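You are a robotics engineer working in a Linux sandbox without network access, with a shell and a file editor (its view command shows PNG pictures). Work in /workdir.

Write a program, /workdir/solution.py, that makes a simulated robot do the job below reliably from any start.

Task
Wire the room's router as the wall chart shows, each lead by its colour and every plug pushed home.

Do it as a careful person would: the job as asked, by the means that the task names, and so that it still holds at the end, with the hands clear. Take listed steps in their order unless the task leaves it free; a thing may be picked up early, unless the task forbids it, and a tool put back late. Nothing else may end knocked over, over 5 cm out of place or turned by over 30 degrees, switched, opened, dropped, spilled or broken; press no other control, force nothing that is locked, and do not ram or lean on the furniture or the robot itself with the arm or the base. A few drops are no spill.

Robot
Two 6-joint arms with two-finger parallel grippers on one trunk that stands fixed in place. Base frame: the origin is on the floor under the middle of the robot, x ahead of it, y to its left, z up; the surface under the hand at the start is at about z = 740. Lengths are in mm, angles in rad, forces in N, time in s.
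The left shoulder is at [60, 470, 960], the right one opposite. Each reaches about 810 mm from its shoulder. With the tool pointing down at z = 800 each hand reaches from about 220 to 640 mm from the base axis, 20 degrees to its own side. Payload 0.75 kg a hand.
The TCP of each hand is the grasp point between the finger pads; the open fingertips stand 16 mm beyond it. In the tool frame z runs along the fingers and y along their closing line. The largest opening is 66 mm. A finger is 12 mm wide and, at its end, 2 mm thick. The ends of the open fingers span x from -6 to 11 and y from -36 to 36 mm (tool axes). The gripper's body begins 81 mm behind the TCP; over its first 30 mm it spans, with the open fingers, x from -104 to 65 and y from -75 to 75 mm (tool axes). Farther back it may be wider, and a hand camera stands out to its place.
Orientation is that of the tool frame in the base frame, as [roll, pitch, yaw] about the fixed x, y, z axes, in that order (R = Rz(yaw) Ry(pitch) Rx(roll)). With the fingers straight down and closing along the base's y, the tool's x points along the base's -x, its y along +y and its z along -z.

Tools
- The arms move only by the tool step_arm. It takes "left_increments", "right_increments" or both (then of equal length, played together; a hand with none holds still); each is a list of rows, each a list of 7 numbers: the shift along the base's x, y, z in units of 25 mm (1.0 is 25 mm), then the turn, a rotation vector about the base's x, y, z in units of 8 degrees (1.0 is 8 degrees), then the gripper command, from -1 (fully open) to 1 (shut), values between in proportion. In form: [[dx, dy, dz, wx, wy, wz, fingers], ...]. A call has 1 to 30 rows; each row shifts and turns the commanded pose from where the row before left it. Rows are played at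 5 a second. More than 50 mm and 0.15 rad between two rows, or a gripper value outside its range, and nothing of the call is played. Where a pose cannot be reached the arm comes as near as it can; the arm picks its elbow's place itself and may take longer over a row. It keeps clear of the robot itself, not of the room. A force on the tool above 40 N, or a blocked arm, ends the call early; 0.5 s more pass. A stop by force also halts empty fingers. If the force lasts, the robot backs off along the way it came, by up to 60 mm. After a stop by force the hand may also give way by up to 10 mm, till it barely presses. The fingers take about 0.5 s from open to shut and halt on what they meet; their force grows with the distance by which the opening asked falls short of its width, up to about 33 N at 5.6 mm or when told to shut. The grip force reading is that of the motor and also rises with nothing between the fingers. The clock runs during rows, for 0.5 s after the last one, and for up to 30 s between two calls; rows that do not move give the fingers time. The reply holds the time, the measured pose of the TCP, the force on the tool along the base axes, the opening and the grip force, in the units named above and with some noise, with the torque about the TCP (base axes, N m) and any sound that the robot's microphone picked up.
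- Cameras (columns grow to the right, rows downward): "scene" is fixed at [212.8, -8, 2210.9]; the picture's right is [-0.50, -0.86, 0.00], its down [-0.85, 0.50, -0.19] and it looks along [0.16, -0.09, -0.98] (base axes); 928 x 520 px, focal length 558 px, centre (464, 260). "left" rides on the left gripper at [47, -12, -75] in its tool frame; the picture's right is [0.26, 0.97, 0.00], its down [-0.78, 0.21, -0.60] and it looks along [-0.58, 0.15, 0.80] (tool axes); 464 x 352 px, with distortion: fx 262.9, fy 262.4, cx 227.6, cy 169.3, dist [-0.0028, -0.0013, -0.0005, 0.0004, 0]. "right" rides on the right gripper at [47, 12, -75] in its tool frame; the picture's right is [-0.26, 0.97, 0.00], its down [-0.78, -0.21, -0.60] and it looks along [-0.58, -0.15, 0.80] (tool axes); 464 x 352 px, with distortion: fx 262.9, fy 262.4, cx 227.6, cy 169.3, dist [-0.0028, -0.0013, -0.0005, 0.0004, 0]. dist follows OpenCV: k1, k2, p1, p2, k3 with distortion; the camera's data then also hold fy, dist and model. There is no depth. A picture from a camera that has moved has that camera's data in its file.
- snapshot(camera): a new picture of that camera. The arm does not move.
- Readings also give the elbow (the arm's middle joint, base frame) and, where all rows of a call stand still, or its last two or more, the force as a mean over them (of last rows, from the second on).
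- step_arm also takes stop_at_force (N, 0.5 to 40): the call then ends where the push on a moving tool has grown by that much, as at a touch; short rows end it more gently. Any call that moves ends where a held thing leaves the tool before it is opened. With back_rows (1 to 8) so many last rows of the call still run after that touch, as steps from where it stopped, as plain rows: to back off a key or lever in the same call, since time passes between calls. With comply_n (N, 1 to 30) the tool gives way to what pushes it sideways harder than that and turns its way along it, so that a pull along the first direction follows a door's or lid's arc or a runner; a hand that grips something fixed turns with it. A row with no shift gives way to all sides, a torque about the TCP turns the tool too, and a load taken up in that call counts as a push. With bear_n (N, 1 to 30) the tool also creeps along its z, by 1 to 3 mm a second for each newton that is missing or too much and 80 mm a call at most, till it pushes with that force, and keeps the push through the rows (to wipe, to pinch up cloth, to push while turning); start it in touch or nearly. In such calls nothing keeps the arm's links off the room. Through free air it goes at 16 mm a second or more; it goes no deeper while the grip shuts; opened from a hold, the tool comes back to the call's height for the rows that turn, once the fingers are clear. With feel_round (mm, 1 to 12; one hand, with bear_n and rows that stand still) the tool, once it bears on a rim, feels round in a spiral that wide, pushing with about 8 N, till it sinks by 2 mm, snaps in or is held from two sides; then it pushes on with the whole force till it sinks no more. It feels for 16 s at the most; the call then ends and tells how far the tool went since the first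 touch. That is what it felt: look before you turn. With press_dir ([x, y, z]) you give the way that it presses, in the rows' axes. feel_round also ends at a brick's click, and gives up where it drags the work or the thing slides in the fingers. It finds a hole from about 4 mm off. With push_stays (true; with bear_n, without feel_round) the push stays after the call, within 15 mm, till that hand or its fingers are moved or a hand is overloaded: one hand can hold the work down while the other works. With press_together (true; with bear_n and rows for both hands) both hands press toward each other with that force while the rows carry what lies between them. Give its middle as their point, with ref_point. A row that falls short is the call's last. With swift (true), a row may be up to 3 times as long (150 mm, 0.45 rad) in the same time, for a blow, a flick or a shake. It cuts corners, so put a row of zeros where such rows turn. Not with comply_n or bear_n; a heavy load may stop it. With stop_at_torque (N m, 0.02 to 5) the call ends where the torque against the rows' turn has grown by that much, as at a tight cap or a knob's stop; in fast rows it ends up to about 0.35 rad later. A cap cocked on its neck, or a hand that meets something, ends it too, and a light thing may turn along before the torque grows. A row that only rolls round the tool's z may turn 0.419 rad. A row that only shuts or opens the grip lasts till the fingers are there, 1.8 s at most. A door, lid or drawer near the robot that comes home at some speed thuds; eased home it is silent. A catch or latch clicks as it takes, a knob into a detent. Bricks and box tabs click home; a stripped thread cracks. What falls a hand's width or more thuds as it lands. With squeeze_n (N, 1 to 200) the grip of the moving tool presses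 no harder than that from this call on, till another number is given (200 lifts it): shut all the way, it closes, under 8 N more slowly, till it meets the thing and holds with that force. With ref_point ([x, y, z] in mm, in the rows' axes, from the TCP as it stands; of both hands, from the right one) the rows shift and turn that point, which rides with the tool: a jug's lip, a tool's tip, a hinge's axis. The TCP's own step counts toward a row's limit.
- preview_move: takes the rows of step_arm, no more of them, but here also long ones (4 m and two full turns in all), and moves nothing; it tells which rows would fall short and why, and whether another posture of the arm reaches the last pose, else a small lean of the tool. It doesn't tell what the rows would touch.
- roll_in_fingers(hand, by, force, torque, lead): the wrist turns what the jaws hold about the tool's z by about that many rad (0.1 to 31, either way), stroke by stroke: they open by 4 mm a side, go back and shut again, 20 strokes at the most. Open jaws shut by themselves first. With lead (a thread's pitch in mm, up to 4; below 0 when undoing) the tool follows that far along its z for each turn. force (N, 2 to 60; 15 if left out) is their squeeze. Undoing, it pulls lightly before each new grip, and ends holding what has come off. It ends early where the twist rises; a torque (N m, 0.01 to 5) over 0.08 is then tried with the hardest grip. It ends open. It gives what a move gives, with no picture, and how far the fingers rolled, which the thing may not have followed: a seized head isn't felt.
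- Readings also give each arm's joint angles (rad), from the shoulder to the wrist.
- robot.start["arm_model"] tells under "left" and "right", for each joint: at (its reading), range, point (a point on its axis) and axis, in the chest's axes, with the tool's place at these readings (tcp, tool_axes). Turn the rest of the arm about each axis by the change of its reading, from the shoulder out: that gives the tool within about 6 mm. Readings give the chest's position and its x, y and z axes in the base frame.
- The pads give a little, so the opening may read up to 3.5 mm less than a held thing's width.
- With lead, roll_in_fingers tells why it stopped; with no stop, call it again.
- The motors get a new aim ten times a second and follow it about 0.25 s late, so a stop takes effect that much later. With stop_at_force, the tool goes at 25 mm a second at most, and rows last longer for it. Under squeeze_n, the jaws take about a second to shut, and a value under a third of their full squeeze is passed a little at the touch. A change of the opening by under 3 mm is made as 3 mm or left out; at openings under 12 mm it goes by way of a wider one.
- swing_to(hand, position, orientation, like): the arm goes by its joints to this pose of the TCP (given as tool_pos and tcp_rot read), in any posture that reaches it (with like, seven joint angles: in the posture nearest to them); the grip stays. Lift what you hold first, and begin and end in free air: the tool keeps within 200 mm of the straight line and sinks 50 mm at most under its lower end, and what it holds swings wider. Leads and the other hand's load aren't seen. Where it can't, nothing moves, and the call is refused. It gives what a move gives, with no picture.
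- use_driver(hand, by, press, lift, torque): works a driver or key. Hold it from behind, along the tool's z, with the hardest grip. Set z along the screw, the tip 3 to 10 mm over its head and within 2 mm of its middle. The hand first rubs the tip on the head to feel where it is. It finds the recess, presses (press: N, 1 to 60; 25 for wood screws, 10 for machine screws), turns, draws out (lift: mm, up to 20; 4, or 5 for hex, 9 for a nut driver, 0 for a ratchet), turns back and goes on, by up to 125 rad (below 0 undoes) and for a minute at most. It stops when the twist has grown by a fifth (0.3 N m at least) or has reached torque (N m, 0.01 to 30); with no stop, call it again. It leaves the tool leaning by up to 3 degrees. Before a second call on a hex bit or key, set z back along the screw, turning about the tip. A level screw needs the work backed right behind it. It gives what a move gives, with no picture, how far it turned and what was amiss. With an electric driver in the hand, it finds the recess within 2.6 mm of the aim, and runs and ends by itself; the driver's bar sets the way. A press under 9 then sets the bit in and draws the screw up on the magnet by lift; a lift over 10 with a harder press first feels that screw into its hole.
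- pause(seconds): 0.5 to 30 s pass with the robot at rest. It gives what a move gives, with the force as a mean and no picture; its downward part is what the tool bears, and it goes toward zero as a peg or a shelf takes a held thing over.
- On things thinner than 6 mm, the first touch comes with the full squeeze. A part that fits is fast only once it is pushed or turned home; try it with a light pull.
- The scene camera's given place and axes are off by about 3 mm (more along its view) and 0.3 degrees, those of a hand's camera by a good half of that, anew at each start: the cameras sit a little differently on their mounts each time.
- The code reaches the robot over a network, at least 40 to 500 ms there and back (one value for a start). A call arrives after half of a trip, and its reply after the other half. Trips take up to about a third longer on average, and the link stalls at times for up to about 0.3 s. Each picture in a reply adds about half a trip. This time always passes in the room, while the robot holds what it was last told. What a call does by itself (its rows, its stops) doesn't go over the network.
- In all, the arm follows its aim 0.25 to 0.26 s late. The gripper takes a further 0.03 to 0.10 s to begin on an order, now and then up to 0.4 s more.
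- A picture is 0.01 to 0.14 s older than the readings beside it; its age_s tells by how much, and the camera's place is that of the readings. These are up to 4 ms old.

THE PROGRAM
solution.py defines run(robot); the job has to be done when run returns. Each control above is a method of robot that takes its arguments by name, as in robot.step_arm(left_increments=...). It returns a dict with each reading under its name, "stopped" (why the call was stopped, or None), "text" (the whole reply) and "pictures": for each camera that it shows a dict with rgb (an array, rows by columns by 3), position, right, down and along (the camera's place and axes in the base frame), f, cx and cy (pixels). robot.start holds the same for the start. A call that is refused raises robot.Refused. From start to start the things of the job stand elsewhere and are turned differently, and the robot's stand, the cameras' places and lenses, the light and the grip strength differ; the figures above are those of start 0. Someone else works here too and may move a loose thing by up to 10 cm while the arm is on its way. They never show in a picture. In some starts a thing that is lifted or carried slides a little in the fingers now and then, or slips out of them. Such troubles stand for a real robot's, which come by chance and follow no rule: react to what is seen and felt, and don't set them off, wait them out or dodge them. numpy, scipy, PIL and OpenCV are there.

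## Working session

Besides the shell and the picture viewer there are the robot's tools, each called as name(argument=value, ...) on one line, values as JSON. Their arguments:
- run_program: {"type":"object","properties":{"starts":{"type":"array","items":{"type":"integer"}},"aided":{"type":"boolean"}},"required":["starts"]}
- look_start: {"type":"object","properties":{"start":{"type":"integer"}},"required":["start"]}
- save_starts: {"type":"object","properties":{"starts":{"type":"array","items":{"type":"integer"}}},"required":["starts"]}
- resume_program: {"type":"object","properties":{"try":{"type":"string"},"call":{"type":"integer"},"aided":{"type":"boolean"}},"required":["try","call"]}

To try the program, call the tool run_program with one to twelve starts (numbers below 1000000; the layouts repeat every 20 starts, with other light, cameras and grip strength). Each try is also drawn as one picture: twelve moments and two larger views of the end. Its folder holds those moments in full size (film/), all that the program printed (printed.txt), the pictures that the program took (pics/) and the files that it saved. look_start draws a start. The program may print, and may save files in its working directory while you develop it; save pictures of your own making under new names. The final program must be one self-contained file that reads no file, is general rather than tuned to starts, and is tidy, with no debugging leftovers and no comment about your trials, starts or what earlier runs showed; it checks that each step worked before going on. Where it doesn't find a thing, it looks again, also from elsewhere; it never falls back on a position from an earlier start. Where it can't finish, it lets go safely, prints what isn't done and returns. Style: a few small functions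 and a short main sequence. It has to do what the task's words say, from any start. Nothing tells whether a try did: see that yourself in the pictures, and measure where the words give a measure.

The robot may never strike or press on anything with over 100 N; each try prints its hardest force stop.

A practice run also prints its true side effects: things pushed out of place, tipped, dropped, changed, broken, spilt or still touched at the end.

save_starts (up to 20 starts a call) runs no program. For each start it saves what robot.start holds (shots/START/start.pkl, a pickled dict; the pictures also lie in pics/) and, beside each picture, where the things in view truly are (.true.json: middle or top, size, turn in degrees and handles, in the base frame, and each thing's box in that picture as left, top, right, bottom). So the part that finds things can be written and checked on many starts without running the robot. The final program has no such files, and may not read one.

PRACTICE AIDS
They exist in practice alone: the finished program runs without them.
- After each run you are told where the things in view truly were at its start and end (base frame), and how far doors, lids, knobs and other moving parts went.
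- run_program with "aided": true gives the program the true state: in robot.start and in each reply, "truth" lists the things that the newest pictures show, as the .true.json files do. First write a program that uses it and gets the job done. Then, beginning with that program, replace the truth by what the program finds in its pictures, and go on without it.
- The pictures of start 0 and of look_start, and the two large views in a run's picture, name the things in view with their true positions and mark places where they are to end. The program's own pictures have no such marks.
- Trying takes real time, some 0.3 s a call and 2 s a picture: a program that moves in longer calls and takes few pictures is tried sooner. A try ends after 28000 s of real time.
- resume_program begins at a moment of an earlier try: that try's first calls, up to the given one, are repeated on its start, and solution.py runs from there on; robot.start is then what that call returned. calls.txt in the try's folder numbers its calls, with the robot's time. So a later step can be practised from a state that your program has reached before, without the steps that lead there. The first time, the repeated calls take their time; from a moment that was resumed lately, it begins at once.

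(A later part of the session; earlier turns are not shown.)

```bash
cd /workdir && cat src/p7*.py
```

```text
# ---------------------------------------------------------------- planning

End = namedtuple("End", "plug socket goal anchor side")  # goal: a y; anchor: the other plug's place; side: 1 if left

SPAN = 320  # so far apart the two plugs of a lead lie at ease
BY_BODY, BY_CABLE = (-3, 2, -8), (-20, -32)  # places along a plug
TILTS = (20, 25, 15, 30, 10, 35, 5, 40, 0, -10)
ANYWHERE = (TABLE_RIGHT + 45, TABLE_LEFT - 45)  # stretches of the table, from one y to another
FAR_LEFT, BESIDE_FAR_LEFT = (285, ANYWHERE[1]), (-10, 216)


def strain(end, spot):
    """How badly the lead would be stretched, or crossed, with this end at the spot; 100 is too much."""
    return 1.6 * max(distance(spot, end.anchor) - SPAN, 0) + 4 * max(50 - end.side * (spot[1] - end.anchor[1]), 0)


def grasps(arm, plug, clutter, alongs):
    """Ways to take the plug, those first whose fingers come down clear of other leads."""
    nose = turn(2, np.radians(plug.heading))[:, 0]
    crowd = {a: clutter.share(plug.colour, plug.place + a * nose, plug.heading, 8, 18) for a in alongs}
    high = min(alongs) > -14 and clutter.share(plug.colour, plug.place, plug.heading, 18, 18) > 0.025
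    ways = [Grasp(arm, plug, along, tilt, high)
            for along in sorted(alongs, key=lambda a: crowd[a] + 0.02 * alongs.index(a)) for tilt in TILTS]
    return [grasp for grasp in ways if grasp.can_take()]


def plan_insertion(place, ends, clutter):
    """A grasp that takes a loose plug straight to its socket, and that end of the lead."""
    for end in ends:
        home = home_of(end.plug.colour, end.socket)
        if end.goal == end.socket.y and strain(end, home) == 0:
            for grasp in grasps(place.side_of(end.goal), end.plug, clutter, BY_BODY):
                if all(grasp.renewed().can_hold_at(home + offset) for offset in (0 * X, -45 * X, 50 * Z - 45 * X)):
                    return grasp, end
    return None


def plan_carry(place, ends, clutter):
    """The grasp, free spot and heading that bring one plug nearest to its goal without straining the lead."""
    def cost(end, spot):
        arm = place.side_of(end.goal)
        beyond = SIDE[arm.hand] * (spot[1] + arm.calibration.origin[1]) < 5 + 0.4 * (spot[0] + 150)
        return abs(spot[1] - end.goal) + 0.2 * abs(spot[0] + 90) + 150 * (beyond and abs(spot[1] - end.goal) > 40)

    options = []
    for end in ends:
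        now = cost(end, end.plug.place) + 60 * (strain(end, end.goal * Y) == 0)
        for spot in grid(np.array([-110, sum(ANYWHERE) / 2, LYING_HEIGHT]), Y, X, np.ptp(ANYWHERE) / 2, 50, 10).reshape(-1, 3):
            heading = np.clip(0.15 * (spot[1] - end.plug.place[1]), -30, 30)
            if strain(end, spot) < 100:
                gain = now - cost(end, spot)
                crowd = clutter.share(end.plug.colour, spot, heading, 30, 22)
                options.append((1800 * crowd + strain(end, spot) - gain + 300 * (gain < 20), end, spot, heading))
    able = {(end.side, arm): grasps(arm, end.plug, clutter, BY_BODY) or grasps(arm, end.plug, clutter, BY_CABLE)
            for end in ends for arm in place.arms.values()}
    for _, end, spot, heading in sorted(options, key=lambda option: option[0]):
        for arm in sorted(place.arms.values(), key=lambda arm: arm is not place.side_of(spot[1])):
            if SIDE[arm.hand] * (spot[1] + arm.calibration.origin[1]) > -110:
                for grasp in able[end.side, arm]:
                    if grasp.can_hold_at(spot, heading) and grasp.can_hold_at(spot + CARRY_HEIGHT * Z, heading):
                        return grasp, spot, heading
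    raise Setback(f"the {ends[0].plug.colour} lead lies out of reach")


def bare_spot(grasp, end, clutter):
    """The freest spot before a socket where the held plug can be set down, and the heading that its cable favours."""
    heading = end.side * np.clip(0.25 * (abs(end.goal - end.anchor[1]) - 140), 0, 30)
    spots = grid(np.array([-85, end.goal, LYING_HEIGHT]), Y, X, 30, 40, 10).reshape(-1, 3)
    spots = [spot for spot in spots if grasp.can_hold_at(spot, heading)] or [spots[len(spots) // 2]]
    return min(spots, key=lambda spot: distance(spot, [-60, end.goal, 0])
               + 1500 * clutter.share(grasp.colour, spot, heading, 30, 14)), heading


def locate(place, colour, count, views=()):
    """So many loose plugs of a lead, from left to right, and the views that it took to find them."""
    around = place.last_seen[colour]
    searches = ([(min(around), max(around), 0)] if around else []) + [(*ANYWHERE, tilt) for tilt in (0, -15, 8)]
    plugs, new, views = [], views, list(views)
    while True:
        plugs = distinct(plugs + [plug for view in new for plug in find_plugs(view, [colour], place.hidden())])
        LOG("seen", colour, len(new), [(p.place[:2].round(), p.heading, round(p.score, 2)) for p in plugs])
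        if not searches or len(plugs) >= count and plugs[count - 1].score > 0.68:
            break
        new = place.survey(*searches.pop(0))
        views += new
    if len(plugs) < count:
        raise Setback(f"a {colour} plug is not to be seen")
    plugs = sorted(sorted(plugs, key=place.belief)[-count:], key=lambda plug: -plug.place[1])
    place.last_seen[colour] = [plug.place[1] for plug in plugs]
    return plugs, views


def plan_parting(order, plugs, clutter):
    """The end to be moved if a lead holds down one that comes before it in the order of work."""
    courses = {colour: clutter.trace(plugs[colour]) for colour in order}
    crossings = clutter.crossings(courses)
    LOG("CROSS", [round(np.linalg.norm(np.diff(k, axis=0), axis=1).sum()) for k in courses.values()], [(*c[:3], np.round(c.shares, 2).tolist()) for c in crossings])
    for later, earlier in combinations(order[::-1], 2):
        between = [crossing for crossing in crossings if {crossing.upper, crossing.lower} == {later, earlier}]
        gap = min(np.linalg.norm(courses[later] - plug.place, axis=1).min() for plug in plugs[earlier])
        if not (sum(crossing.sense for crossing in between if crossing.upper == later) if between else gap < 14):
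            continue
        if sum(crossing.sense for crossing in between if crossing.upper == earlier):
            # They are hooked: the plug of the one that is on top where they first cross jumps over the other.
            first = min(between, key=lambda crossing: sum(min(share, 1 - share) for share in crossing.shares))
            own, other = (round(share) for share in first.shares)
            colour, way = first.upper, -first.sense * (-1) ** (own + other)
            beyond = way * plugs[first.lower][other].place[1] + 60
        else:
            # The upper one steps aside, its far plug first if the near one needs the room.
            colour, way = later, 1 if courses[later][:, 1].mean() > courses[earlier][:, 1].mean() else -1
            own = int(way > 0)
            beyond = max((way * courses[earlier][:, 1]).max() + 50, way * plugs[colour][own].place[1] + 50)
            if way * plugs[colour][1 - own].place[1] < min(beyond + 55, 360):
                own, beyond = 1 - own, beyond + 90
        plug = plugs[colour][own]
        goal = np.clip(way * max(beyond, way * plug.place[1] + 50), *ANYWHERE)
        return End(plug, None, goal, plugs[colour][1 - own].place, 1 - 2 * own)
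    return None


def loose_ends(place, colour, plugs, stretch):
    """The ends of a lead that are not yet plugged in or, if their socket is outside the stretch, laid within it."""
    sockets = place.wiring[colour]
    loose = dict(zip([socket for socket in sockets if socket not in place.plugged], plugs))
    ends = []
    for socket, other, side in zip(sockets, sockets[::-1], (1, -1)):
        if socket in loose:
            goal = float(np.clip(socket.y, stretch[0] + 35 * (1 + side), stretch[1] - 35 * (1 - side)))
            anchor = loose[other].place if other in loose else home_of(colour, other)
            ends.append(End(loose[socket], socket, goal, anchor, side))
    waiting = [end.goal != end.socket.y and stretch[0] - 35 < end.plug.place[1] < stretch[1] + 25 for end in ends]
    return [] if all(waiting) else ends


# ---------------------------------------------------------------- the job

def pick(place, grasp):
    """Looks at a plug once more from nearby and takes it."""
    arm, plug = place.use(grasp.arm), grasp.plug
    LOG("PLAN", plug.colour, arm.hand, plug.place[:2], plug.heading, grasp.along, grasp.tilt, grasp.body)
    place.missed.append(plug)
    arm.move(*grasp.watch_pose())
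    view = arm.look()
    headings = plug.heading + np.arange(-12, 13, 1.5)
    near = fit_plug(view, plug.colour, evidence(view, place.hidden())[plug.colour], plug.place, headings, 0.6, 12, 0.002)
    LOG("watch", near.place - plug.place, near.heading - plug.heading, round(near.score, 2), round(plug.score, 2))
    if near.score < 0.55 * plug.score:
        raise Setback(f"the {plug.colour} plug is no longer where it was")
    place.last_seen[plug.colour].remove(plug.place[1])
    clasp(grasp, near)
    place.missed.pop()
    place.picks += 1


def plug_in(place, grasp, end, clutter):
    """Puts a plug home. It tips in the grip when it is carried, so it is first settled before the socket."""
    socket, (spot, heading) = end.socket, bare_spot(grasp, end, clutter)
    pick(place, grasp)
    LOG("   -> ", socket, spot, round(heading))
    carry(grasp, spot, heading)
    for tries in (2, 4, len(SEARCH)):
        grasp = settle(grasp, spot, heading)
        place.plugged[socket] = grasp.colour
        if insert(grasp, socket, SEARCH[:tries]):
            place.latched.add(socket)
            return let_go(grasp.arm)
    raise Setback(f"the {grasp.colour} plug does not find the {socket.word} socket of the {socket.device}")


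def check_seat(place, socket):
    """Looks whether a plug is home. One that may not be is pushed again; one that is not there is struck off."""
    colour, arm = place.plugged[socket], place.use(place.side_of(socket.y))
    home = Plug(colour, home_of(colour, socket), 0, 1)
    ways = [Grasp(arm, home, -3, tilt) for tilt in sorted(TILTS, key=lambda tilt: abs(tilt - 14))]
    grasp = next((way for way in ways if way.can_take()), ways[0])
    arm.move(*grasp.watch_pose())
    view = arm.look()
    maps = colour_maps(view)[colour], view.clear()
    plug = fit_plug(view, colour, maps, home.place, np.arange(-18, 19, 3), 0.5, 14, 0.001)
    out, aside, _ = home.place - plug.place
    LOG("seat", socket.device, socket.word, grasp.tilt, plug.place - home.place, plug.heading, round(plug.score, 2))
    if socket in place.latched and plug.score > 0.38 and out < 2.5 and abs(aside) < 5 and abs(plug.heading) < 10:
        return place.checked.add(socket)
    del place.plugged[socket]
    place.latched.discard(socket)
    if plug.score > 0.32:
        clasp(grasp, plug if plug.score > 0.6 else home)
        place.plugged[socket] = colour
        if push_home(grasp, home.place):
            place.latched.add(socket)
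        elif arm.held(grasp.nose())[0] > grasp.shape.nose - 2.5:
            place.latched.add(socket)
            place.checked.add(socket)
        let_go(arm)


def shift(place, grasp, spot, heading):
    """Lays a plug down elsewhere."""
    pick(place, grasp)
    LOG("   -> ", spot, round(heading))
    place.last_seen[grasp.colour].append(spot[1])
    carry(grasp, spot, heading)
    come_down(grasp, spot, heading)
    let_go(grasp.arm)


def untangle(place, order):
    """Makes one move to free a lead from under another; tells whether there was one that needed it."""
    views, plugs = place.survey(*ANYWHERE, -15), {}
    for colour in order:
        plugs[colour], views = locate(place, colour, 2, views)
    clutter = Clutter(views, [])
    end = plan_parting(order, plugs, clutter)
    if end:
        LOG("PART", end)
        shift(place, *plan_carry(place, [end], clutter))
    return bool(end)


def advance(place, colour, stretch=ANYWHERE):
    """Walks a lead on by one plug, which goes in if its socket is within the stretch; tells whether it had to."""
    for socket in place.wiring[colour]:
        if socket in place.plugged and socket not in place.checked:
            check_seat(place, socket)
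            return True
    free = [socket for socket in place.wiring[colour] if socket not in place.plugged]
    if not free:
        return False
    plugs, views = locate(place, colour, len(free))
    ends = loose_ends(place, colour, plugs, stretch)
    if not ends:
        return False
    wanted = [np.clip(end.goal, end.anchor[1] - SPAN, end.anchor[1] + SPAN) for end in ends] + place.last_seen[colour]
    clutter = Clutter(views + place.survey(min(wanted), max(wanted), beside=views), place.hidden())
    insertion = plan_insertion(place, ends, clutter)
    if insertion:
        plug_in(place, *insertion, clutter)
    else:
        shift(place, *plan_carry(place, ends, clutter))
    return True


def free_hand(arm):
    """Lays down whatever the hand still holds, clear of the devices, and lifts the hand."""
    if arm.opening < OPEN:
        arm.relax()
        here, axes = arm.pose()
        if arm.opening == 0 and arm.width > 1:
            spot = np.array([min(here[0], -85), here[1], here[2]])
            arm.move(spot, axes, pace=10)
            arm.move(np.r_[spot[:2], 7 - (axes @ PAD)[2]], axes, pace=8, within=5)
        let_go(arm)


def repeat(rounds, step, place, *details):
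    """Repeats a step, also after setbacks, until it finds nothing more to do or the rounds are used up."""
    for left in range(rounds, -3, -1):
        try:
            for arm in place.arms.values():
                free_hand(arm)
            if left <= 0 or not step(place, *details):
                return
        except Setback as setback:
            print(setback)


def order_of_work(place):
    """The leads that must cross to the right, those of the left half and those of the right half; nearest first."""
    plugs = distinct([plug for view in place.survey(*ANYWHERE, -15) for plug in find_plugs(view, COLOURS)])
    way = {}
    for colour, sockets in place.wiring.items():
        lying = [plug.place[1] for plug in plugs if plug.colour == colour][:2]
        way[colour] = np.mean([socket.y for socket in sockets]) - np.mean(lying or [0])
    leads = sorted(place.wiring, key=lambda colour: abs(way[colour]))
    left = [colour for colour in leads if place.wiring[colour][0].y > 0]
    crossing = [colour for colour in leads if colour not in left and way[colour] < -200]
    return crossing, left, [colour for colour in leads if colour not in left + crossing]


def get_ready(place):
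    """Finds the arms' bearings, reads the chart and lays down the order of work; tells whether any is still amiss."""
    if all(arm.calibration.sightings or find_bearings(place.use(arm)) for arm in place.arms.values()):
        LOG("cal", [(a.calibration.origin, np.degrees(a.calibration.offsets)) for a in place.arms.values()])
        place.wiring = place.wiring or read_chart(place)
    if place.wiring:
        place.order = order_of_work(place)
    return not place.order


def wire(place):
    """Plugs in all leads, in an order in which none has to come out from under another."""
    crossing, left, right = place.order
    repeat(8, untangle, place, crossing + left + right)
    for colour in crossing:
        repeat(12, advance, place, colour, FAR_LEFT)
        repeat(4, untangle, place, crossing + left + right)
    for colour in left:
        LOG("WALK", colour)
        repeat(20, advance, place, colour, BESIDE_FAR_LEFT if crossing else ANYWHERE)
    for colour in right + crossing + left:
        LOG("WALK", colour)
        repeat(20, advance, place, colour)


def inspect(place):
    """Checks all plugs anew and mends what is amiss; tells whether a lead was moved for that."""
    picks = place.picks
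    place.checked.clear()
    for arm in place.arms.values():
        if any("pop" in sound for sound in arm.sounds):  # some plug was pulled, so each is pushed again
            place.latched.clear()
        arm.sounds.clear()
    for colour in place.wiring:
        repeat(12, advance, place, colour)
    return place.picks > picks


def stand_clear(place):
    for arm in place.arms.values():
        rest(arm)


def run(robot):
    place = Workplace(robot)
    repeat(3, get_ready, place)
    if place.order:
        wire(place)
        repeat(3, inspect, place)
    else:
        print("not done: nothing is wired, as the devices or the wall chart could not be made out")
    repeat(3, stand_clear, place)
    for colour, sockets in place.wiring.items():
        for socket in set(sockets) - place.checked:
            print(f"not done: the {colour} plug is not home in the {socket.word} socket of the {socket.device}")
```

```bash
cd /workdir && cat src/p1.py
```

```text
"""Wires the router as the wall chart shows.

Places are in the table frame unless said otherwise: the origin lies on the table under the middle of the
router's front, x runs into the devices, y to the left and z up. Lengths are in mm.
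"""
from collections import Counter, namedtuple
from contextlib import suppress
from itertools import combinations

import cv2
import numpy as np
from scipy.ndimage import gaussian_filter1d
from scipy.optimize import least_squares
from scipy.signal import find_peaks
from scipy.sparse import coo_matrix, csgraph
from scipy.spatial.transform import Rotation

SIDE = {"left": 1, "right": -1}
X, Y, Z = np.eye(3)

# ---------------------------------------------------------------- the devices

Device = namedtuple("Device", "y width depth lettering")  # lettering: 1 light on dark, -1 dark on light
Socket = namedtuple("Socket", "device word y")
Label = namedtuple("Label", "socket centre up size")

DEVICES = {"data outlet": Device(345, 70, 70, -1), "power supply": Device(215, 70, 110, 1),
           "router": Device(0, 240, 130, -1), "access point": Device(-215, 72, 100, -1),
           "TV receiver": Device(-360, 100, 120, 1)}
SOCKETS = [Socket("data outlet", "NET", 345), Socket("power supply", "DC", 215), Socket("router", "NET", 84),
           Socket("router", "DC", 28), Socket("router", "AP", -28), Socket("router", "TV", -84),
           Socket("access point", "AP", -215), Socket("TV receiver", "TV", -360)]
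DEVICE_HEIGHT, SOCKET_HEIGHT = 62.4, 28.0
FRONT_LABELS = [Label(s, np.array([0, s.y, 51.6]), Z, 8.9) for s in SOCKETS]
TOP_LABELS = [Label(s, np.array([14.2, s.y, DEVICE_HEIGHT]), X, 11.0) for s in SOCKETS]

# Letter: (advance, outlines as x, y, x, y, ...) in hundredths of the letter's height.
GLYPHS = {
    "N": (105, [[71, 0, 28, 77, 28, 0, 10, 0, 10, 100, 34, 100, 77, 22, 77, 100, 95, 100, 95, 0]]),
    "E": (97, [[10, 0, 10, 100, 88, 100, 88, 84, 31, 84, 31, 59, 84, 59, 84, 43, 31, 43, 31, 16, 91, 16, 91, 0]]),
    "T": (89, [[55, 84, 55, 0, 34, 0, 34, 84, 2, 84, 2, 100, 87, 100, 87, 84]]),
    "D": (105, [[10, 0, 10, 100, 55, 100, 85, 87, 99, 51, 88, 17, 58, 0],
                [31, 16, 31, 84, 55, 83, 72, 72, 78, 51, 71, 27, 52, 16]]),
    "C": (105, [[56, 15, 73, 20, 83, 34, 101, 27, 84, 6, 56, -1, 19, 12, 6, 50, 19, 88, 56, 101, 84, 94, 100, 74,
                 81, 69, 72, 81, 56, 85, 34, 76, 27, 50, 35, 24]]),
    "A": (105, [[80, 0, 72, 26, 33, 26, 25, 0, 4, 0, 40, 100, 65, 100, 101, 0], [52, 85, 38, 41, 67, 41]]),
    "P": (97, [[10, 0, 10, 100, 60, 100, 82, 92, 92, 68, 82, 44, 58, 35, 31, 35, 31, 0],
               [31, 51, 31, 84, 58, 83, 71, 68, 60, 52]]),
    "V": (97, [[59, 0, 38, 0, 1, 100, 23, 100, 49, 17, 74, 100, 96, 100]]),
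}

# ---------------------------------------------------------------- arm geometry

UPPER_ARM, FOREARM, HAND = 305.94, 300.0, 200.0
FLANGE_TO_TOOL = np.array([[0, 0, 1.0], [0, 1, 0], [-1, 0, 0]])
# Outline of the open finger at +y as its camera sees it, in the tool frame: inner edge, tip, outer edge.
FINGER = np.array([[-14.0, 33, -52], [-3.5, 33, 17], [6.8, 33, 16.5], [6.8, 34.5, 16.5], [18, 61, -44]])


def turn(axis, angle):
    """Rotation matrix about the x, y or z axis (0, 1, 2)."""
    i, j = (axis + 1) % 3, (axis + 2) % 3
    m = np.eye(3)
    m[i, i] = m[j, j] = np.cos(angle)
    m[j, i], m[i, j] = np.sin(angle), -np.sin(angle)
    return m


def tool_axes(heading, tilt):
    """Fingers down, leaning by tilt towards the heading and closing across it (degrees)."""
    return turn(2, np.radians(heading)) @ turn(1, -np.radians(tilt)) @ np.diag([-1.0, 1, -1])


def shoulder(hand):
    return np.array([60.0, 470 * SIDE[hand], 960])


def forward(hand, joints):
    """Place and axes of the tool in the base frame, and a point and direction of each joint's axis."""
    place, axes, hinges = shoulder(hand), np.eye(3), []
    for angle, axis, length in zip(joints, (2, 1, 1, 0, 1, 0), (0, UPPER_ARM, FOREARM, 0, 0, HAND)):
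        hinges.append((place, axes[:, axis]))
        axes = axes @ turn(axis, angle)
        place = place + length * axes[:, 0]
    return place, axes @ FLANGE_TO_TOOL, hinges


def inverse(hand, place, axes):
    """Joint angles, elbow up, for a pose in the base frame; the arm is stretched out if it is too far."""
    wrist = place - HAND * axes[:, 2] - shoulder(hand)
    span = np.linalg.norm(wrist)
    waist, rise = np.arctan2(wrist[1], wrist[0]), np.arcsin(wrist[2] / span)
    upper = rise + np.arccos(min(1, (UPPER_ARM ** 2 + span ** 2 - FOREARM ** 2) / (2 * UPPER_ARM * span)))
    fore = rise - np.arccos(min(1, (FOREARM ** 2 + span ** 2 - UPPER_ARM ** 2) / (2 * FOREARM * span)))
    rest = (turn(2, waist) @ turn(1, -fore)).T @ axes @ FLANGE_TO_TOOL.T
    return np.r_[waist, -upper, upper - fore, Rotation.from_matrix(rest).as_euler("XYX")]


def read_pose(reply, hand):
    return np.array(reply[hand + "_tool_pos"], float), Rotation.from_euler("xyz", reply[hand + "_tcp_rot"]).as_matrix()


def camera_pose(picture):
    return np.array(picture["position"], float), np.array([picture[k] for k in ("right", "down", "along")], float).T


# ---------------------------------------------------------------- calibration

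class Calibration:
    """Where the table frame lies for one arm, and how far its joint readings and its camera's mount are off."""
    EXPECTED = np.r_[525, 0, 740, np.zeros(12)]
    SPREAD = np.r_[12, 300, 3, np.radians([1.2, 0.6, 0.7, 1.7, 1.7, 3]), 2, 2, 2, np.radians([0.25, 0.25, 0.25])]

    def __init__(self, hand, start):
        self.hand = hand
        self.values = self.EXPECTED.copy()
        self.origin, self.offsets, self.mount_shift, self.mount_turn = np.split(self.values, [3, 9, 12])
        self.sightings = {}  # for each viewpoint: the view, points in the table frame, their pixels
        self.fingertips = None  # a view, points in the tool frame, their pixels
        self.white = np.full(3, 180.0)  # the table's colour in this camera
        place, axes = read_pose(start, hand)
        eye, eye_axes = camera_pose(start["pictures"][hand])
        self.mount = axes.T @ (eye - place), axes.T @ eye_axes

    def tool(self, joints):
        """True pose of the tool at these joint readings."""
        place, axes, _ = forward(self.hand, joints + self.offsets)
        return place - self.origin, axes

    def joints(self, place, axes):
        """Joint readings at which the tool truly has this pose."""
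        return inverse(self.hand, place + self.origin, axes) - self.offsets

    def eye(self):
        """True pose of the camera in the tool frame."""
        return self.mount[0] + self.mount_shift, cv2.Rodrigues(self.mount_turn)[0] @ self.mount[1]

    def add(self, view, points, found):
        """Takes in that these points appear at the found places; a newer view from nearby replaces an older one."""
        cell = tuple(np.round(forward(self.hand, view.joints)[0] / 60))
        self.sightings[cell] = view, np.array(points), view.project(found)
        self.fit()

    def fit(self):
        def misfit(scaled):
            self.values[:] = self.EXPECTED + scaled * self.SPREAD
            tip_view, tips, tip_pixels = self.fingertips
            seen = [view.project(points) - pixels for view, points, pixels in self.sightings.values()]
            seen = np.concatenate(seen + [tip_view.project_held(tips) - tip_pixels]).ravel() / 0.4
            return np.r_[seen / (1 + seen ** 2 / 4) ** 0.25, scaled]

        misfit(least_squares(misfit, (self.values - self.EXPECTED) / self.SPREAD, method="lm", ftol=1e-4).x)


class View:
    """A picture of a hand's camera, placed by the calibration as it now stands."""

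    def __init__(self, calibration, picture):
        self.calibration = calibration
        self.rgb = np.asarray(picture["rgb"], np.float32)
        self.grey = self.rgb.mean(axis=2)
        self.focal = np.array([picture["f"], picture.get("fy", picture["f"])])
        self.centre = np.array([picture["cx"], picture["cy"]])
        self.dist = np.array(picture.get("dist", np.zeros(5)), float)
        eye, eye_axes = camera_pose(picture)
        mount, mount_axes = calibration.mount
        axes = eye_axes @ mount_axes.T
        self.joints = inverse(calibration.hand, eye - axes @ mount, axes)

    def pose(self):
        place, axes = self.calibration.tool(self.joints)
        eye, eye_axes = self.calibration.eye()
        return place + axes @ eye, axes @ eye_axes

    def pixels(self, points, place, axes):
        rays = (np.asarray(points, float) - place) @ axes
        flat = np.clip(rays[..., :2] / np.maximum(rays[..., 2:], 1), -2, 2)
        square = (flat ** 2).sum(axis=-1, keepdims=True)
        k1, k2, p1, p2, k3 = self.dist
        tangent = np.array([p2, p1])
        radial = 1 + square * (k1 + square * (k2 + square * k3)) + 2 * (flat * tangent).sum(axis=-1, keepdims=True)
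        return self.centre + self.focal * (flat * radial + square * tangent)

    def project(self, points):
        return self.pixels(points, *self.pose())

    def project_held(self, points):
        """Pixels of points given in the tool frame."""
        return self.pixels(points, *self.calibration.eye())

    def fingers(self):
        return [self.project_held(FINGER * [1, side, 1]) for side in (1, -1)]

    def clear(self):
        """1 where the picture is not hidden by the open fingers."""
        hidden = np.zeros(self.grey.shape, np.uint8)
        for outline in self.fingers():
            ends = [outline[tip] + 4 * (outline[end] - outline[tip]) for end, tip in ((-1, -2), (0, 1))]
            cv2.fillPoly(hidden, [np.round(np.vstack([outline, ends])).astype(np.int32)], 1)
        return 1.0 - cv2.dilate(hidden, np.ones((9, 9))).astype(np.float32)

    def sample(self, image, points):
        return cv2.remap(image, self.project(points).astype(np.float32), None, cv2.INTER_LINEAR)


def grid(centre, across, down, half_width, half_height, step):
    """Points of a plane as rows and columns of a picture."""
    columns, rows = (np.arange(-round(half / step), round(half / step) + 1) * step for half in (half_width, half_height))
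    return centre + columns[None, :, None] * across + rows[:, None, None] * down


def draw(outlines, shape):
    """Filled outlines (pixels) with soft edges."""
    fine = np.zeros((shape[0] * 8, shape[1] * 8), np.uint8)
    cv2.fillPoly(fine, [np.round(np.asarray(o) * 8 + 3.5).astype(np.int32) for o in outlines], 255)
    return cv2.resize(fine, shape[::-1], interpolation=cv2.INTER_AREA).astype(np.float32) / 255


def peak(scores):
    """Best score and its place (column, row) from the map's middle, between the pixels; 0 if it is on the rim."""
    row, column = np.unravel_index(scores.argmax(), scores.shape)
    place = np.array([column, row]) - (np.array(scores.shape[::-1]) - 1) / 2
    if not (0 < row < scores.shape[0] - 1 and 0 < column < scores.shape[1] - 1):
        return 0.0, place
    for i, (a, b, c) in enumerate((scores[row, column - 1:column + 2], scores[row - 1:row + 2, column])):
        place[i] += (a - c) / (2 * (a - 2 * b + c) - 1e-9)
    return float(scores[row, column]), place


def sight_fingertips(views):
    """Adds both fingertips, which stay dark in all pictures of one hand, to the calibration."""
    view = views[0]
    brightest = np.max([v.grey for v in views], axis=0)
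    pixels = []
    for outline in view.fingers():
        tip = outline[1:3].mean(axis=0)
        column, row = np.round(tip).astype(int)
        patch = brightest[row - 40:row + 41, column - 40:column + 41]
        dark, light = np.percentile(patch, [10, 60])
        shape = cv2.GaussianBlur(draw([outline - [column - 22, row - 22]], (45, 45)), (0, 0), 0.8)
        shade = np.clip((light - patch) / (light - dark), 0.2, 0.8).astype(np.float32)
        score, shift = peak(cv2.matchTemplate(shade, shape, cv2.TM_CCOEFF_NORMED))
        if score < 0.85:
            return False
        pixels.append(tip + shift)
    tips = FINGER[1:3].mean(axis=0) * np.array([[1, 1, 1], [1, -1, 1]])
    view.calibration.fingertips = view, tips, np.array(pixels)
    view.calibration.fit()
    return True


def word_picture(word, height):
    """The word, so many pixels high, in the middle of a narrow margin."""
    outlines, pen = [], 0
    for letter in word:
        advance, shapes = GLYPHS[letter]
        outlines += [np.reshape(shape, (-1, 2)) + [pen, 0] for shape in shapes]
        pen += advance
    half = np.round(np.array([pen / 2 + 15, 75]) * height / 100).astype(int)
    return draw([(o - [pen / 2, 50]) * [1, -1] * height / 100 + half for o in outlines], tuple(2 * half[::-1] + 1))


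def word_scores(view, points, label, step):
    """How well the label's word matches at each place of a plane, whatever shadows fall on it."""
    patch = np.log(view.sample(view.grey, points) + 8) * DEVICES[label.socket.device].lettering
    stroke = 2 * round(0.22 * label.size / step) + 1
    ink = cv2.morphologyEx(patch, cv2.MORPH_TOPHAT, np.ones((stroke, stroke)))
    blur = 0.8 / np.maximum(label_scale(view, label), 0.3) / step
    word = cv2.GaussianBlur(word_picture(label.socket.word, label.size / step), (0, 0), blur[0], sigmaY=blur[1])
    return cv2.matchTemplate(ink, word, cv2.TM_CCOEFF_NORMED)


def label_scale(view, label):
    """Pixels to the mm, across and up the label."""
    middle, *beside = view.project(label.centre + np.array([0 * Y, Y, label.up]))
    return np.linalg.norm(beside - middle, axis=1)


def find_label(view, label, reach):
    """Where on its face the label appears, if it does within reach of its place."""
    step = 0.4
    points = grid(label.centre, -Y, -label.up, reach + label.size * 1.7, reach + label.size * 0.8, step)
    score, shift = peak(word_scores(view, points, label, step))
    return label.centre - step * (shift[0] * Y + shift[1] * label.up) if score > 0.7 else None


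def sight_labels(view):
    """Adds the labels that are in plain sight to the calibration, and tells how many they were."""
    clear, seen = view.clear(), []
    for label in FRONT_LABELS + TOP_LABELS:
        face = grid(label.centre, Y, label.up, label.size * 0.55 * len(label.socket.word), label.size * 0.6, 2)
        if label_scale(view, label).min() * label.size > 5 and view.sample(clear, face).min() > 0.99:
            found = find_label(view, label, 12)
            if found is not None:
                seen.append((label.centre, found))
    if seen:
        view.calibration.add(view, *zip(*seen))
    return len(seen)


def find_row(view):
    """Seeks the row of labels on the devices' tops, wherever it stands to the side, and fits the calibration."""
    step, best = 1.0, (0, [])
    for skew in np.radians([-6, -3, 0, 3, 6]):
        across, down = -turn(2, skew)[:, 1], -turn(2, skew)[:, 0]
        pivot = np.array([TOP_LABELS[0].centre[0], view.pose()[0][1], DEVICE_HEIGHT])
        maps = []
        for label in TOP_LABELS:
            centre = pivot - across * (label.centre[1] - pivot[1])
            points = grid(centre, across, down, 380, 70, step)
            scores = word_scores(view, points, label._replace(centre=pivot), step)
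            top, left = (np.array(points.shape[:2]) - scores.shape) // 2
            scores = np.pad(scores, ((top, top), (left, left))) * (view.sample(view.clear(), points) > 0.99)
            maps.append((label, points, scores))
        votes = sum(np.maximum(cv2.dilate(scores, np.ones((7, 15))) - 0.5, 0) for _, _, scores in maps)
        row, column = np.unravel_index(votes.argmax(), votes.shape)
        if votes.max() > best[0]:
            near = np.s_[max(row - 3, 0):row + 4, max(column - 7, 0):column + 8]
            best = votes.max(), [(label.centre, points[near].reshape(-1, 3)[scores[near].argmax()])
                                 for label, points, scores in maps if scores[near].max() > 0.62]
    if len(best[1]) < 3:
        return False
    view.calibration.add(view, *zip(*best[1]))
    return True
```

```bash
cd /workdir && cat src/p2.py src/p6.py src/z_dev.py dev/build.sh dev/final.sh dev/ok.py dev/lg.sh
```

```text
# ---------------------------------------------------------------- finding plugs

Plug = namedtuple("Plug", "colour place heading score")  # place: the middle of its body; heading: of its nose, degrees
Shape = namedtuple("Shape", "half_length width nose")

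COLOURS = ("blue", "green", "yellow", "black")
LYING_HEIGHT = 7.0
TABLE_FRONT, TABLE_LEFT, TABLE_RIGHT = -290, 455, -440


def shape_of(colour):
    return Shape(15, 14, 10) if colour == "black" else Shape(14, 16, 14)


def box(low, high):
    return np.array(np.meshgrid(*zip(low, high))).reshape(3, -1).T


def cone(*rings):
    """Points round the x axis, for each (x, radius)."""
    angles = np.linspace(0, 2 * np.pi, 12, endpoint=False)
    return np.array([[x, radius * np.cos(a), radius * np.sin(a)] for x, radius in rings for a in angles])


def plug_solids(colour):
    """Body, sleeve and the start of the cable; then the nose and more cable, which may look like anything."""
    half, width, nose = shape_of(colour)
    body = cone((-half, 6.9), (half, 6.9)) if colour == "black" else box((-half, -7.8, -6.8), (half, 7.8, 6.8))
    return ([body, cone((-half, 4), (-half - 11, 2.6)), cone((-half - 11, 2), (-half - 22, 2))],
            [cone((half + 2.5, 3), (half + nose, 3)), cone((-half - 22, 4), (-half - 30, 4))])


def device_solids(margin):
    return [box((-margin, d.y - d.width / 2 - margin, 0), (d.depth, d.y + d.width / 2 + margin, DEVICE_HEIGHT))
            for d in DEVICES.values()]


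def table_pixels(view, also_hidden=()):
    """1 where neither fingers nor devices nor the given solids stand before the table."""
    hidden = np.zeros(view.grey.shape, np.uint8)
    for solid in [*device_solids(1), *also_hidden]:
        cv2.fillConvexPoly(hidden, cv2.convexHull(np.round(view.project(solid)).astype(np.int32)), 1)
    return view.clear() * (1 - hidden)


def balance_white(view):
    spots = grid(np.array([-140, 0, 0]), Y, X, 430, 130, 8)
    table = view.sample(view.rgb, spots)[view.sample(table_pixels(view), spots) > 0.99]
    if len(table) > 100:
        view.calibration.white = np.median(table, axis=0)


def colour_maps(view):
    """For each colour of lead, how much each pixel looks like it; a plug stands out from the table by about 1."""
    red, green, blue = np.log(cv2.GaussianBlur(view.rgb, (0, 0), 0.6) / view.calibration.white + 0.05).transpose(2, 0, 1)
    tints = {"blue": (blue - red - 0.25) / 0.5, "green": (green - np.maximum(red, blue) - 0.1) / 0.3,
             "yellow": (np.minimum(red, green + 0.15) - blue - 0.35) / 0.5}
    maps = {colour: np.clip(tint, 0, 1).astype(np.float32) for colour, tint in tints.items()}
    maps["black"] = (np.max([red, green, blue], axis=0) / -1.3).astype(np.float32)
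    return maps


def evidence(view, also_hidden=()):
    """For each colour its map, and the pixels that count: those that nothing hides, not even another lead."""
    maps, seen = colour_maps(view), table_pixels(view, also_hidden)
    others = {colour: np.max([maps[c] for c in COLOURS if c not in (colour, "black")], axis=0) for colour in COLOURS}
    return {colour: (maps[colour], seen * (others[colour] < 0.5)) for colour in COLOURS}


def slopes(image):
    smooth = cv2.GaussianBlur(image, (0, 0), 0.8)
    return np.dstack([cv2.Sobel(smooth, cv2.CV_32F, 1, 0, scale=0.125), cv2.Sobel(smooth, cv2.CV_32F, 0, 1, scale=0.125)])


def plug_edges(colour, place, heading, eye, step):
    """The edges of a plug as seen from the eye, on the level plane through its place."""
    half = round(52 / step)
    drawn = []
    for solids in plug_solids(colour):
        layers = []
        for solid in solids:
            rays = place + solid @ turn(2, np.radians(heading)).T - eye
            flat = eye + rays * (place[2] - eye[2]) / rays[:, 2:] - place
            layers.append(draw([cv2.convexHull((half - flat[:, 1::-1] / step).astype(np.float32))], (2 * half + 1,) * 2))
        drawn.append(np.max(layers, axis=0))
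    edges = slopes(drawn[0]) * (1 - drawn[1] * (1 - drawn[0]))[..., None]
    return edges / np.linalg.norm(edges, axis=2).sum()


def fit_plug(view, colour, maps, place, headings, step, reach, trust=0.0):
    """The plug that fits best within reach of a place, at one of the headings.

    Its score is the share of its edges that are seen, less the trust in that place for each square mm off it.
    """
    eye = view.pose()[0]
    tint, seen = (view.sample(m, grid(place, -Y, -X, 52 + reach, 52 + reach, step)) for m in maps)
    edges = slopes(tint)
    edges *= seen[..., None] / np.hypot(np.linalg.norm(edges, axis=2, keepdims=True), 0.06)
    plugs = []
    for heading in headings:
        scores = cv2.matchTemplate(edges, plug_edges(colour, place, heading, eye, step), cv2.TM_CCORR)
        squares = ((np.arange(len(scores)) - (len(scores) - 1) / 2) * step) ** 2
        score, shift = peak(scores - trust * np.add.outer(squares, squares))
        plugs.append(Plug(colour, place - step * np.r_[shift[::-1], 0], (heading + 180) % 360 - 180, score))
    return max(plugs, key=lambda plug: plug.score)


def find_plugs(view, colours, also_hidden=()):
    """The plugs of these colours that lie on the table in plain sight."""
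    spots = grid(np.array([-125, (TABLE_LEFT + TABLE_RIGHT) / 2, LYING_HEIGHT]), -Y, -X,
                 (TABLE_LEFT - TABLE_RIGHT) / 2, 165, 2)
    maps, plugs = evidence(view, also_hidden), []
    for colour in colours:
        tint, seen = (view.sample(m, spots) for m in maps[colour])
        bulk = cv2.blur(cv2.morphologyEx(tint * seen, cv2.MORPH_TOPHAT, np.ones((15, 15))) * seen, (6, 6))
        for _ in range(10):
            row, column = np.unravel_index(bulk.argmax(), bulk.shape)
            if bulk[row, column] < 0.45:
                break
            cv2.circle(bulk, (int(column), int(row)), 9, 0, -1)
            rough = fit_plug(view, colour, maps[colour], spots[row, column], np.arange(-180, 180, 12), 1.6, 18)
            if rough.score > 0.4:
                headings = rough.heading + np.add.outer([0, 180], np.arange(-8, 9, 2)).ravel()
                plugs.append(fit_plug(view, colour, maps[colour], rough.place, headings, 0.8, 6))
    return distinct([plug for plug in plugs if plug.score > 0.5])


def distinct(plugs):
    """The best sighting of each plug, best first."""
    kept = []
    for plug in sorted(plugs, key=lambda p: -p.score):
        if not any(k.colour == plug.colour and distance(k.place, plug.place) < 20 for k in kept):
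            kept.append(plug)
    return kept


def distance(a, b):
    return float(np.linalg.norm(np.subtract(a, b)[:2]))
# ---------------------------------------------------------------- looking over the table

WALL = 255  # its x
TABLE = grid(np.array([-160, (TABLE_LEFT + TABLE_RIGHT) / 2, 3.0]), Y, X, (TABLE_LEFT - TABLE_RIGHT) / 2 + 40, 200, 2)


def home_of(colour, socket):
    return np.array([-shape_of(colour).half_length, socket.y, SOCKET_HEIGHT])


def rest(arm):
    """Lifts the hand out of the way, to its own side."""
    place = np.array([360, 360 * SIDE[arm.hand], 960]) - arm.calibration.origin
    if np.linalg.norm(arm.pose()[0] - place) > 30:
        arm.move(place, tool_axes(0, 5), pace=40, within=20)


def find_bearings(arm):
    """Looks at the devices from several places until the arm knows where it stands."""
    views = []
    for y, height in ((200, 1000), (60, 1000), (20, 940), (330, 980), (130, 920)):
        arm.move(np.array([400, y * SIDE[arm.hand], height]) - arm.calibration.origin, tool_axes(0, 30), pace=40)
        views.append(arm.picture())
        if len(views) > 1 and sight_fingertips(views) and any(find_row(view) for view in views[::-1]):
            break
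    else:
        return False
    for view in views:
        sight_labels(view)
    for wanted, tilt in ((80, 25), (300, 12)):
        socket = min(SOCKETS, key=lambda s: abs(s.y + arm.calibration.origin[1] - wanted * SIDE[arm.hand]))
        arm.move(np.array([-90, socket.y, 85]), tool_axes(0, tilt), pace=40)
        arm.look()
    return True


def chart_colours(view):
    """The colours of the lines that run down from the chart's eight sockets, from left to right, if all show."""
    wall = grid(np.array([WALL, 0, 270]), -Y, -Z, 330, 150, 1)
    ink = -np.log(view.sample(view.rgb, wall).min(axis=2) + 8)
    lines = cv2.erode(cv2.morphologyEx(ink, cv2.MORPH_TOPHAT, np.ones((1, 17))), np.ones((15, 1)))
    tints = {colour: cv2.blur(view.sample(tint, wall), (3, 15)) for colour, tint in colour_maps(view).items()}
    tints["black"][:] = 0.2
    votes = Counter()
    for row, line in enumerate(lines * view.sample(view.clear(), wall)):
        colours = [max(COLOURS, key=lambda c: tints[c][row, column]) for column in find_peaks(line, 0.35, distance=12)[0]]
        runs = [tuple(colours[first:first + len(SOCKETS)]) for first in range(len(colours))]
        votes.update(run for run in runs if sorted(run) == sorted(2 * COLOURS) and run[0] != "black" != run[-1])
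    LOG("chart", votes.most_common(3))
    return next((colours for colours, count in votes.most_common(1) if count > 12), None)


def read_chart(place):
    """For each colour the two sockets that the wall chart joins; it shows the sockets in the order of the row."""
    for x, y, height, tilt in ((-170, 0, 250, 35), (-200, 40, 280, 35), (-200, -40, 280, 35), (-130, 0, 230, 45)):
        arm = place.use(place.side_of(y))
        arm.move(np.array([x, y, height]), tool_axes(-8 * SIDE[arm.hand], tilt), pace=40, within=20)
        colours = chart_colours(arm.look())
        if colours:
            return {colour: [s for s, c in zip(SOCKETS, colours) if c == colour] for colour in COLOURS}
    return {}


class Workplace:
    """The two arms, of which one works at a time, and what is known to be plugged in."""

    def __init__(self, robot):
        self.arms = {hand: Arm(robot, hand) for hand in SIDE}
        self.wiring = {}  # colour: its two sockets, the left one first
        self.order = ()  # see order_of_work
        self.plugged = {}  # socket: the colour of the plug that was put to it
        self.latched = set()  # the sockets whose plugs were heard or felt to go home
        self.checked = set()  # the sockets whose plugs were then found to be home
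        self.picks = 0
        self.last_seen = {colour: [] for colour in COLOURS}  # the y of each loose plug
        self.missed = []  # the sightings of plugs that could not be taken

    def use(self, arm):
        for other in self.arms.values():
            if other is not arm:
                rest(other)
        return arm

    def side_of(self, y):
        """The arm on whose side of the robot this y lies."""
        return self.arms["left" if y + self.arms["left"].calibration.origin[1] > 0 else "right"]

    def belief(self, plug):
        """The score of a sighting, less some if it points away from the devices or was reached for in vain."""
        misses = sum(other.colour == plug.colour and distance(other.place, plug.place) < 15 for other in self.missed)
        return plug.score - 0.06 * (misses + (abs(plug.heading) > 100))

    def hidden(self):
        """The bodies of the plugs that are home."""
        return [home_of(colour, socket) + box((-26, -11, -10), (16, 11, 10)) for socket, colour in self.plugged.items()]

    def survey(self, low, high, tilt=0, beside=()):
        """Views of the table from y = low to high, except from where the given ones were taken."""
        low, high = max(low - 10, TABLE_RIGHT + 40), min(high + 10, TABLE_LEFT - 40)
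        stops = np.linspace(low, high, 1 + int(np.ceil((high - low) / 125)))
        stops = [y for y in stops if all(abs(view.pose()[0][1] - y) > 55 for view in beside)]
        views = []
        for arm in sorted(self.arms.values(), key=lambda a: SIDE[a.hand] * a.pose()[0][1]):
            own = [y for y in stops if self.side_of(y) is arm]
            for y in sorted(own, key=lambda y: SIDE[arm.hand] * y):
                self.use(arm).move(np.array([-175 + 4 * tilt, y, 200]), tool_axes(0, tilt), pace=45, within=20)
                views.append(arm.look())
        return views


# sense: 1 if the upper lead passes to the lower one's left; shares: how far along each of the two the crossing lies
Crossing = namedtuple("Crossing", "upper lower sense shares")


def on_table(image, points):
    """The values of a map of the table at these points."""
    return cv2.remap(image, ((points - TABLE[0, 0])[..., 1::-1] / 2).astype(np.float32), None, cv2.INTER_LINEAR)


class Clutter:
    """Maps of the table that show where each lead lies, as far as the views do."""

    def __init__(self, views, hidden):
        total, seen = {colour: 0 for colour in COLOURS}, 0
        for view in views:
            visible = view.sample(table_pixels(view, hidden), TABLE)
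            seen = seen + visible
            for colour, tint in colour_maps(view).items():
                tint = view.sample(tint, TABLE)
                if colour == "black":
                    tint = np.clip(cv2.morphologyEx(tint * visible, cv2.MORPH_TOPHAT, np.ones((11, 11))) * 3 - 1.2, 0, 1)
                total[colour] = total[colour] + tint * visible
        self.maps = {colour: total[colour] / np.maximum(seen, 0.5) for colour in COLOURS}
        self.maps["black"] *= 1 - cv2.dilate(np.max([self.maps[c] for c in COLOURS if c != "black"], axis=0), None)
        self.unseen = (seen < 0.5).astype(np.float32)

    def share(self, but, place, heading, half_length, half_width):
        """The share of a rectangle that leads of other colours cover; what was not seen counts a little."""
        along, across, _ = turn(2, np.radians(heading)).T
        points = grid(place, across, along, half_width, half_length, 2)
        taken = [on_table(self.maps[colour], points) for colour in COLOURS if colour != but]
        return float(np.max(taken + [0.1 * on_table(self.unseen, points)], axis=0).mean())

    def trace(self, plugs):
        """The course of a lead from one plug to the other: the cheapest way over the cells that show its colour."""
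        unknown = np.maximum(self.unseen, TABLE[..., 0] < TABLE_FRONT - 15)
        toll = 1 / (0.002 + np.clip(self.maps[plugs[0].colour], 0.12 * unknown, 0.6) ** 2).ravel()
        cells, width = TABLE.reshape(-1, 3), TABLE.shape[1]
        here = np.arange(len(cells) - width - 1).repeat(4)
        there = here + np.resize([1, width - 1, width, width + 1], len(here))
        tolls = (toll[here] + toll[there]) * np.linalg.norm(cells[here] - cells[there], axis=1)
        first, last = (np.linalg.norm(cells - plug.place, axis=1).argmin() for plug in plugs)
        graph = coo_matrix((tolls, (here, there)), (len(cells), len(cells))).tocsr()
        onward = csgraph.dijkstra(graph, directed=False, indices=last, return_predecessors=True)[1]
        course = [first]
        while course[-1] != last:
            course.append(onward[course[-1]])
        return gaussian_filter1d(cells[course], 3, axis=0, mode="nearest")

    def unbroken(self, colour, course, index):
        """How much of a cable shows at its thinnest near a point of its course, as a share of its usual width."""
        if colour == "black":
            return 0.47  # other cables are dark as well, so only their gaps tell
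        near = np.s_[max(index - 9, 0):index + 10]
        across = np.cross(Z, np.gradient(course, axis=0))[near]
        strip = course[near, None] + np.arange(-3, 3.1, 0.5)[:, None] * across[:, None]
        widths = on_table(self.maps[colour], strip).sum(axis=1)
        return widths.min() / max(np.median(widths), 1)

    def crossings(self, courses):
        """Where the leads cross; the one that shows no gap there lies on top."""
        found = []
        for pair in combinations(courses, 2):
            a, b = (courses[colour] for colour in pair)
            beside_a = np.cross(np.diff(a, axis=0)[:, None], b - a[:-1, None])[..., 2] > 0
            beside_b = np.cross(np.diff(b, axis=0), a[:, None] - b[:-1])[..., 2] > 0
            for i, j in np.argwhere(np.diff(beside_a, axis=1) & np.diff(beside_b, axis=0)):
                way = 1 if self.unbroken(pair[0], a, i) > self.unbroken(pair[1], b, j) else -1
                found.append(Crossing(*pair[::way], way if beside_a[i, j] else -way, (i / len(a), j / len(b))[::way]))
        return found
import pickle, traceback
np.set_printoptions(precision=1, suppress=True, linewidth=200, legacy="1.25")
_L = []; _T = []
def LOG(*a):
    _T.append(f"[{_R.n} {_R.t:.0f}] " + " ".join(str(x) for x in a).replace("array", ""))
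class _Stop(BaseException): pass
class _Proxy:
    n = 0; t = 0
    def __init__(s, robot): s.robot = robot; s.start = robot.start; s.Refused = robot.Refused
    def __getattr__(s, name):
        def call(**kw):
            if s.n > 2000: raise _Stop()
            r = getattr(s.robot, name)(**kw); s.n += 1
            s.t = float(r["text"].split("time: ")[1].split()[0]) if "time: " in r["text"] else s.t
            k = {a: b for a, b in r.items() if a != "pictures"}
            if r.get("pictures"): k["pictures"] = {h: dict(p, rgb=None) for h, p in r["pictures"].items()}
            k["call"] = (name, kw); k["cal"] = {h: c.values.copy() for h, c in _C.items()}; k["white"] = {h: c.white for h, c in _C.items()}; _L.append(k)
            ex = [l for l in r["text"].split("\n") if not any(l.startswith(q) for q in ("left", "right", "time", "chest", "taken", "stops so far")) or "reach" in l]
            if ex: LOG("TEXT", ex)
            return r
        return call
_C = {}
_ci = Calibration.__init__
def _init(s, hand, start): _ci(s, hand, start); _C[hand] = s
Calibration.__init__ = _init
_print = print
def print(*a): LOG("PRINT", *a)
_run = run
def run(robot):
    global _R
    _R = _Proxy(robot)
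    try: _run(_R)
    except BaseException: LOG("EXC", traceback.format_exc())
    open("log.txt", "w").write("\n".join(_T) + "\n"); pickle.dump(_L, open("log.pkl", "wb"))
    pickle.dump({k: ({h: dict(p, rgb=None) for h, p in v.items()} if k == "pictures" else v) for k, v in robot.start.items()}, open("st.pkl", "wb"))
    _print("snaps", sum("pushed" in l and "snap" in l for l in _T), "pokes", sum("] poke" in l for l in _T), "plans", sum("PLAN" in l for l in _T), "prints", sum("PRINT" in l for l in _T), "exc", sum("EXC" in l for l in _T), "calls", _R.n)
#!/bin/sh
cd /workdir; python - <<'P'
import glob
s='\n\n'.join(open(f).read() for f in sorted(glob.glob('src/p*.py')))
open('dev/sol.py','w').write(s+'\ndef LOG(*a,**k): pass\n')
open('solution.py','w').write(s+'\n\n'+open('src/z_dev.py').read())
P
python -c "import sys; sys.path.insert(0,'/workdir'); import solution"
#!/bin/sh
# the tidy build, without logging
cd /workdir; python - <<'Q'
import glob,re
s='\n\n'.join(open(f).read() for f in sorted(glob.glob('src/p*.py')))
s=re.sub(r'^ *LOG\(.*\n','',s,flags=re.M)
open('solution.py','w').write(s)
Q
python -c "import sys; sys.path.insert(0,'/workdir'); import solution"; wc -l solution.py; awk 'length>120{print FILENAME": "FNR" "length}' solution.py
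# last logged truth for every socket
import sys,pickle,glob,numpy as np
Y0=[-165,35,-65,-65,35,-15,35,-65,-65,-65,-15,35,35,-65,-65,-65,-165,-15,-65,-165]
S={'blue':(345,84),'black':(215,28),'green':(-28,-215),'yellow':(-84,-360)}
for d in sum([sorted(glob.glob(f'runs/{r}_start*')) for r in sys.argv[1:]],[]):
    L=pickle.load(open(d+'/log.pkl','rb')); y0=Y0[int(d.split('start')[1])%20]; bad=[]
    for c,ys in S.items():
        P=next((P for r in L[::-1] for P in [[t for t in r.get('truth',[]) if t['name']==c+' plug']] if len(P)==2),[])
        for y in ys:
            if not any(t['centre'][0]>(508.5 if c=='black' else 509.5) and abs(t['centre'][1]-y-y0)<2 and abs(t['centre'][2]-768)<2 for t in P): bad.append((c,y))
    T=open(d+'/log.txt').read()
    print(d[5:],'OK' if not bad else bad,[l[:130] for l in T.split('\n') if 'PRINT' in l or 'pop' in l or 'thud' in l])
#!/bin/sh
# lg.sh RUN : short log
grep -v -e '   push' -e '   glide' -e '   down' -e '] seen' -e 'heard: snap.]$' /workdir/runs/$1/log.txt | cut -c1-${2:-170}
```

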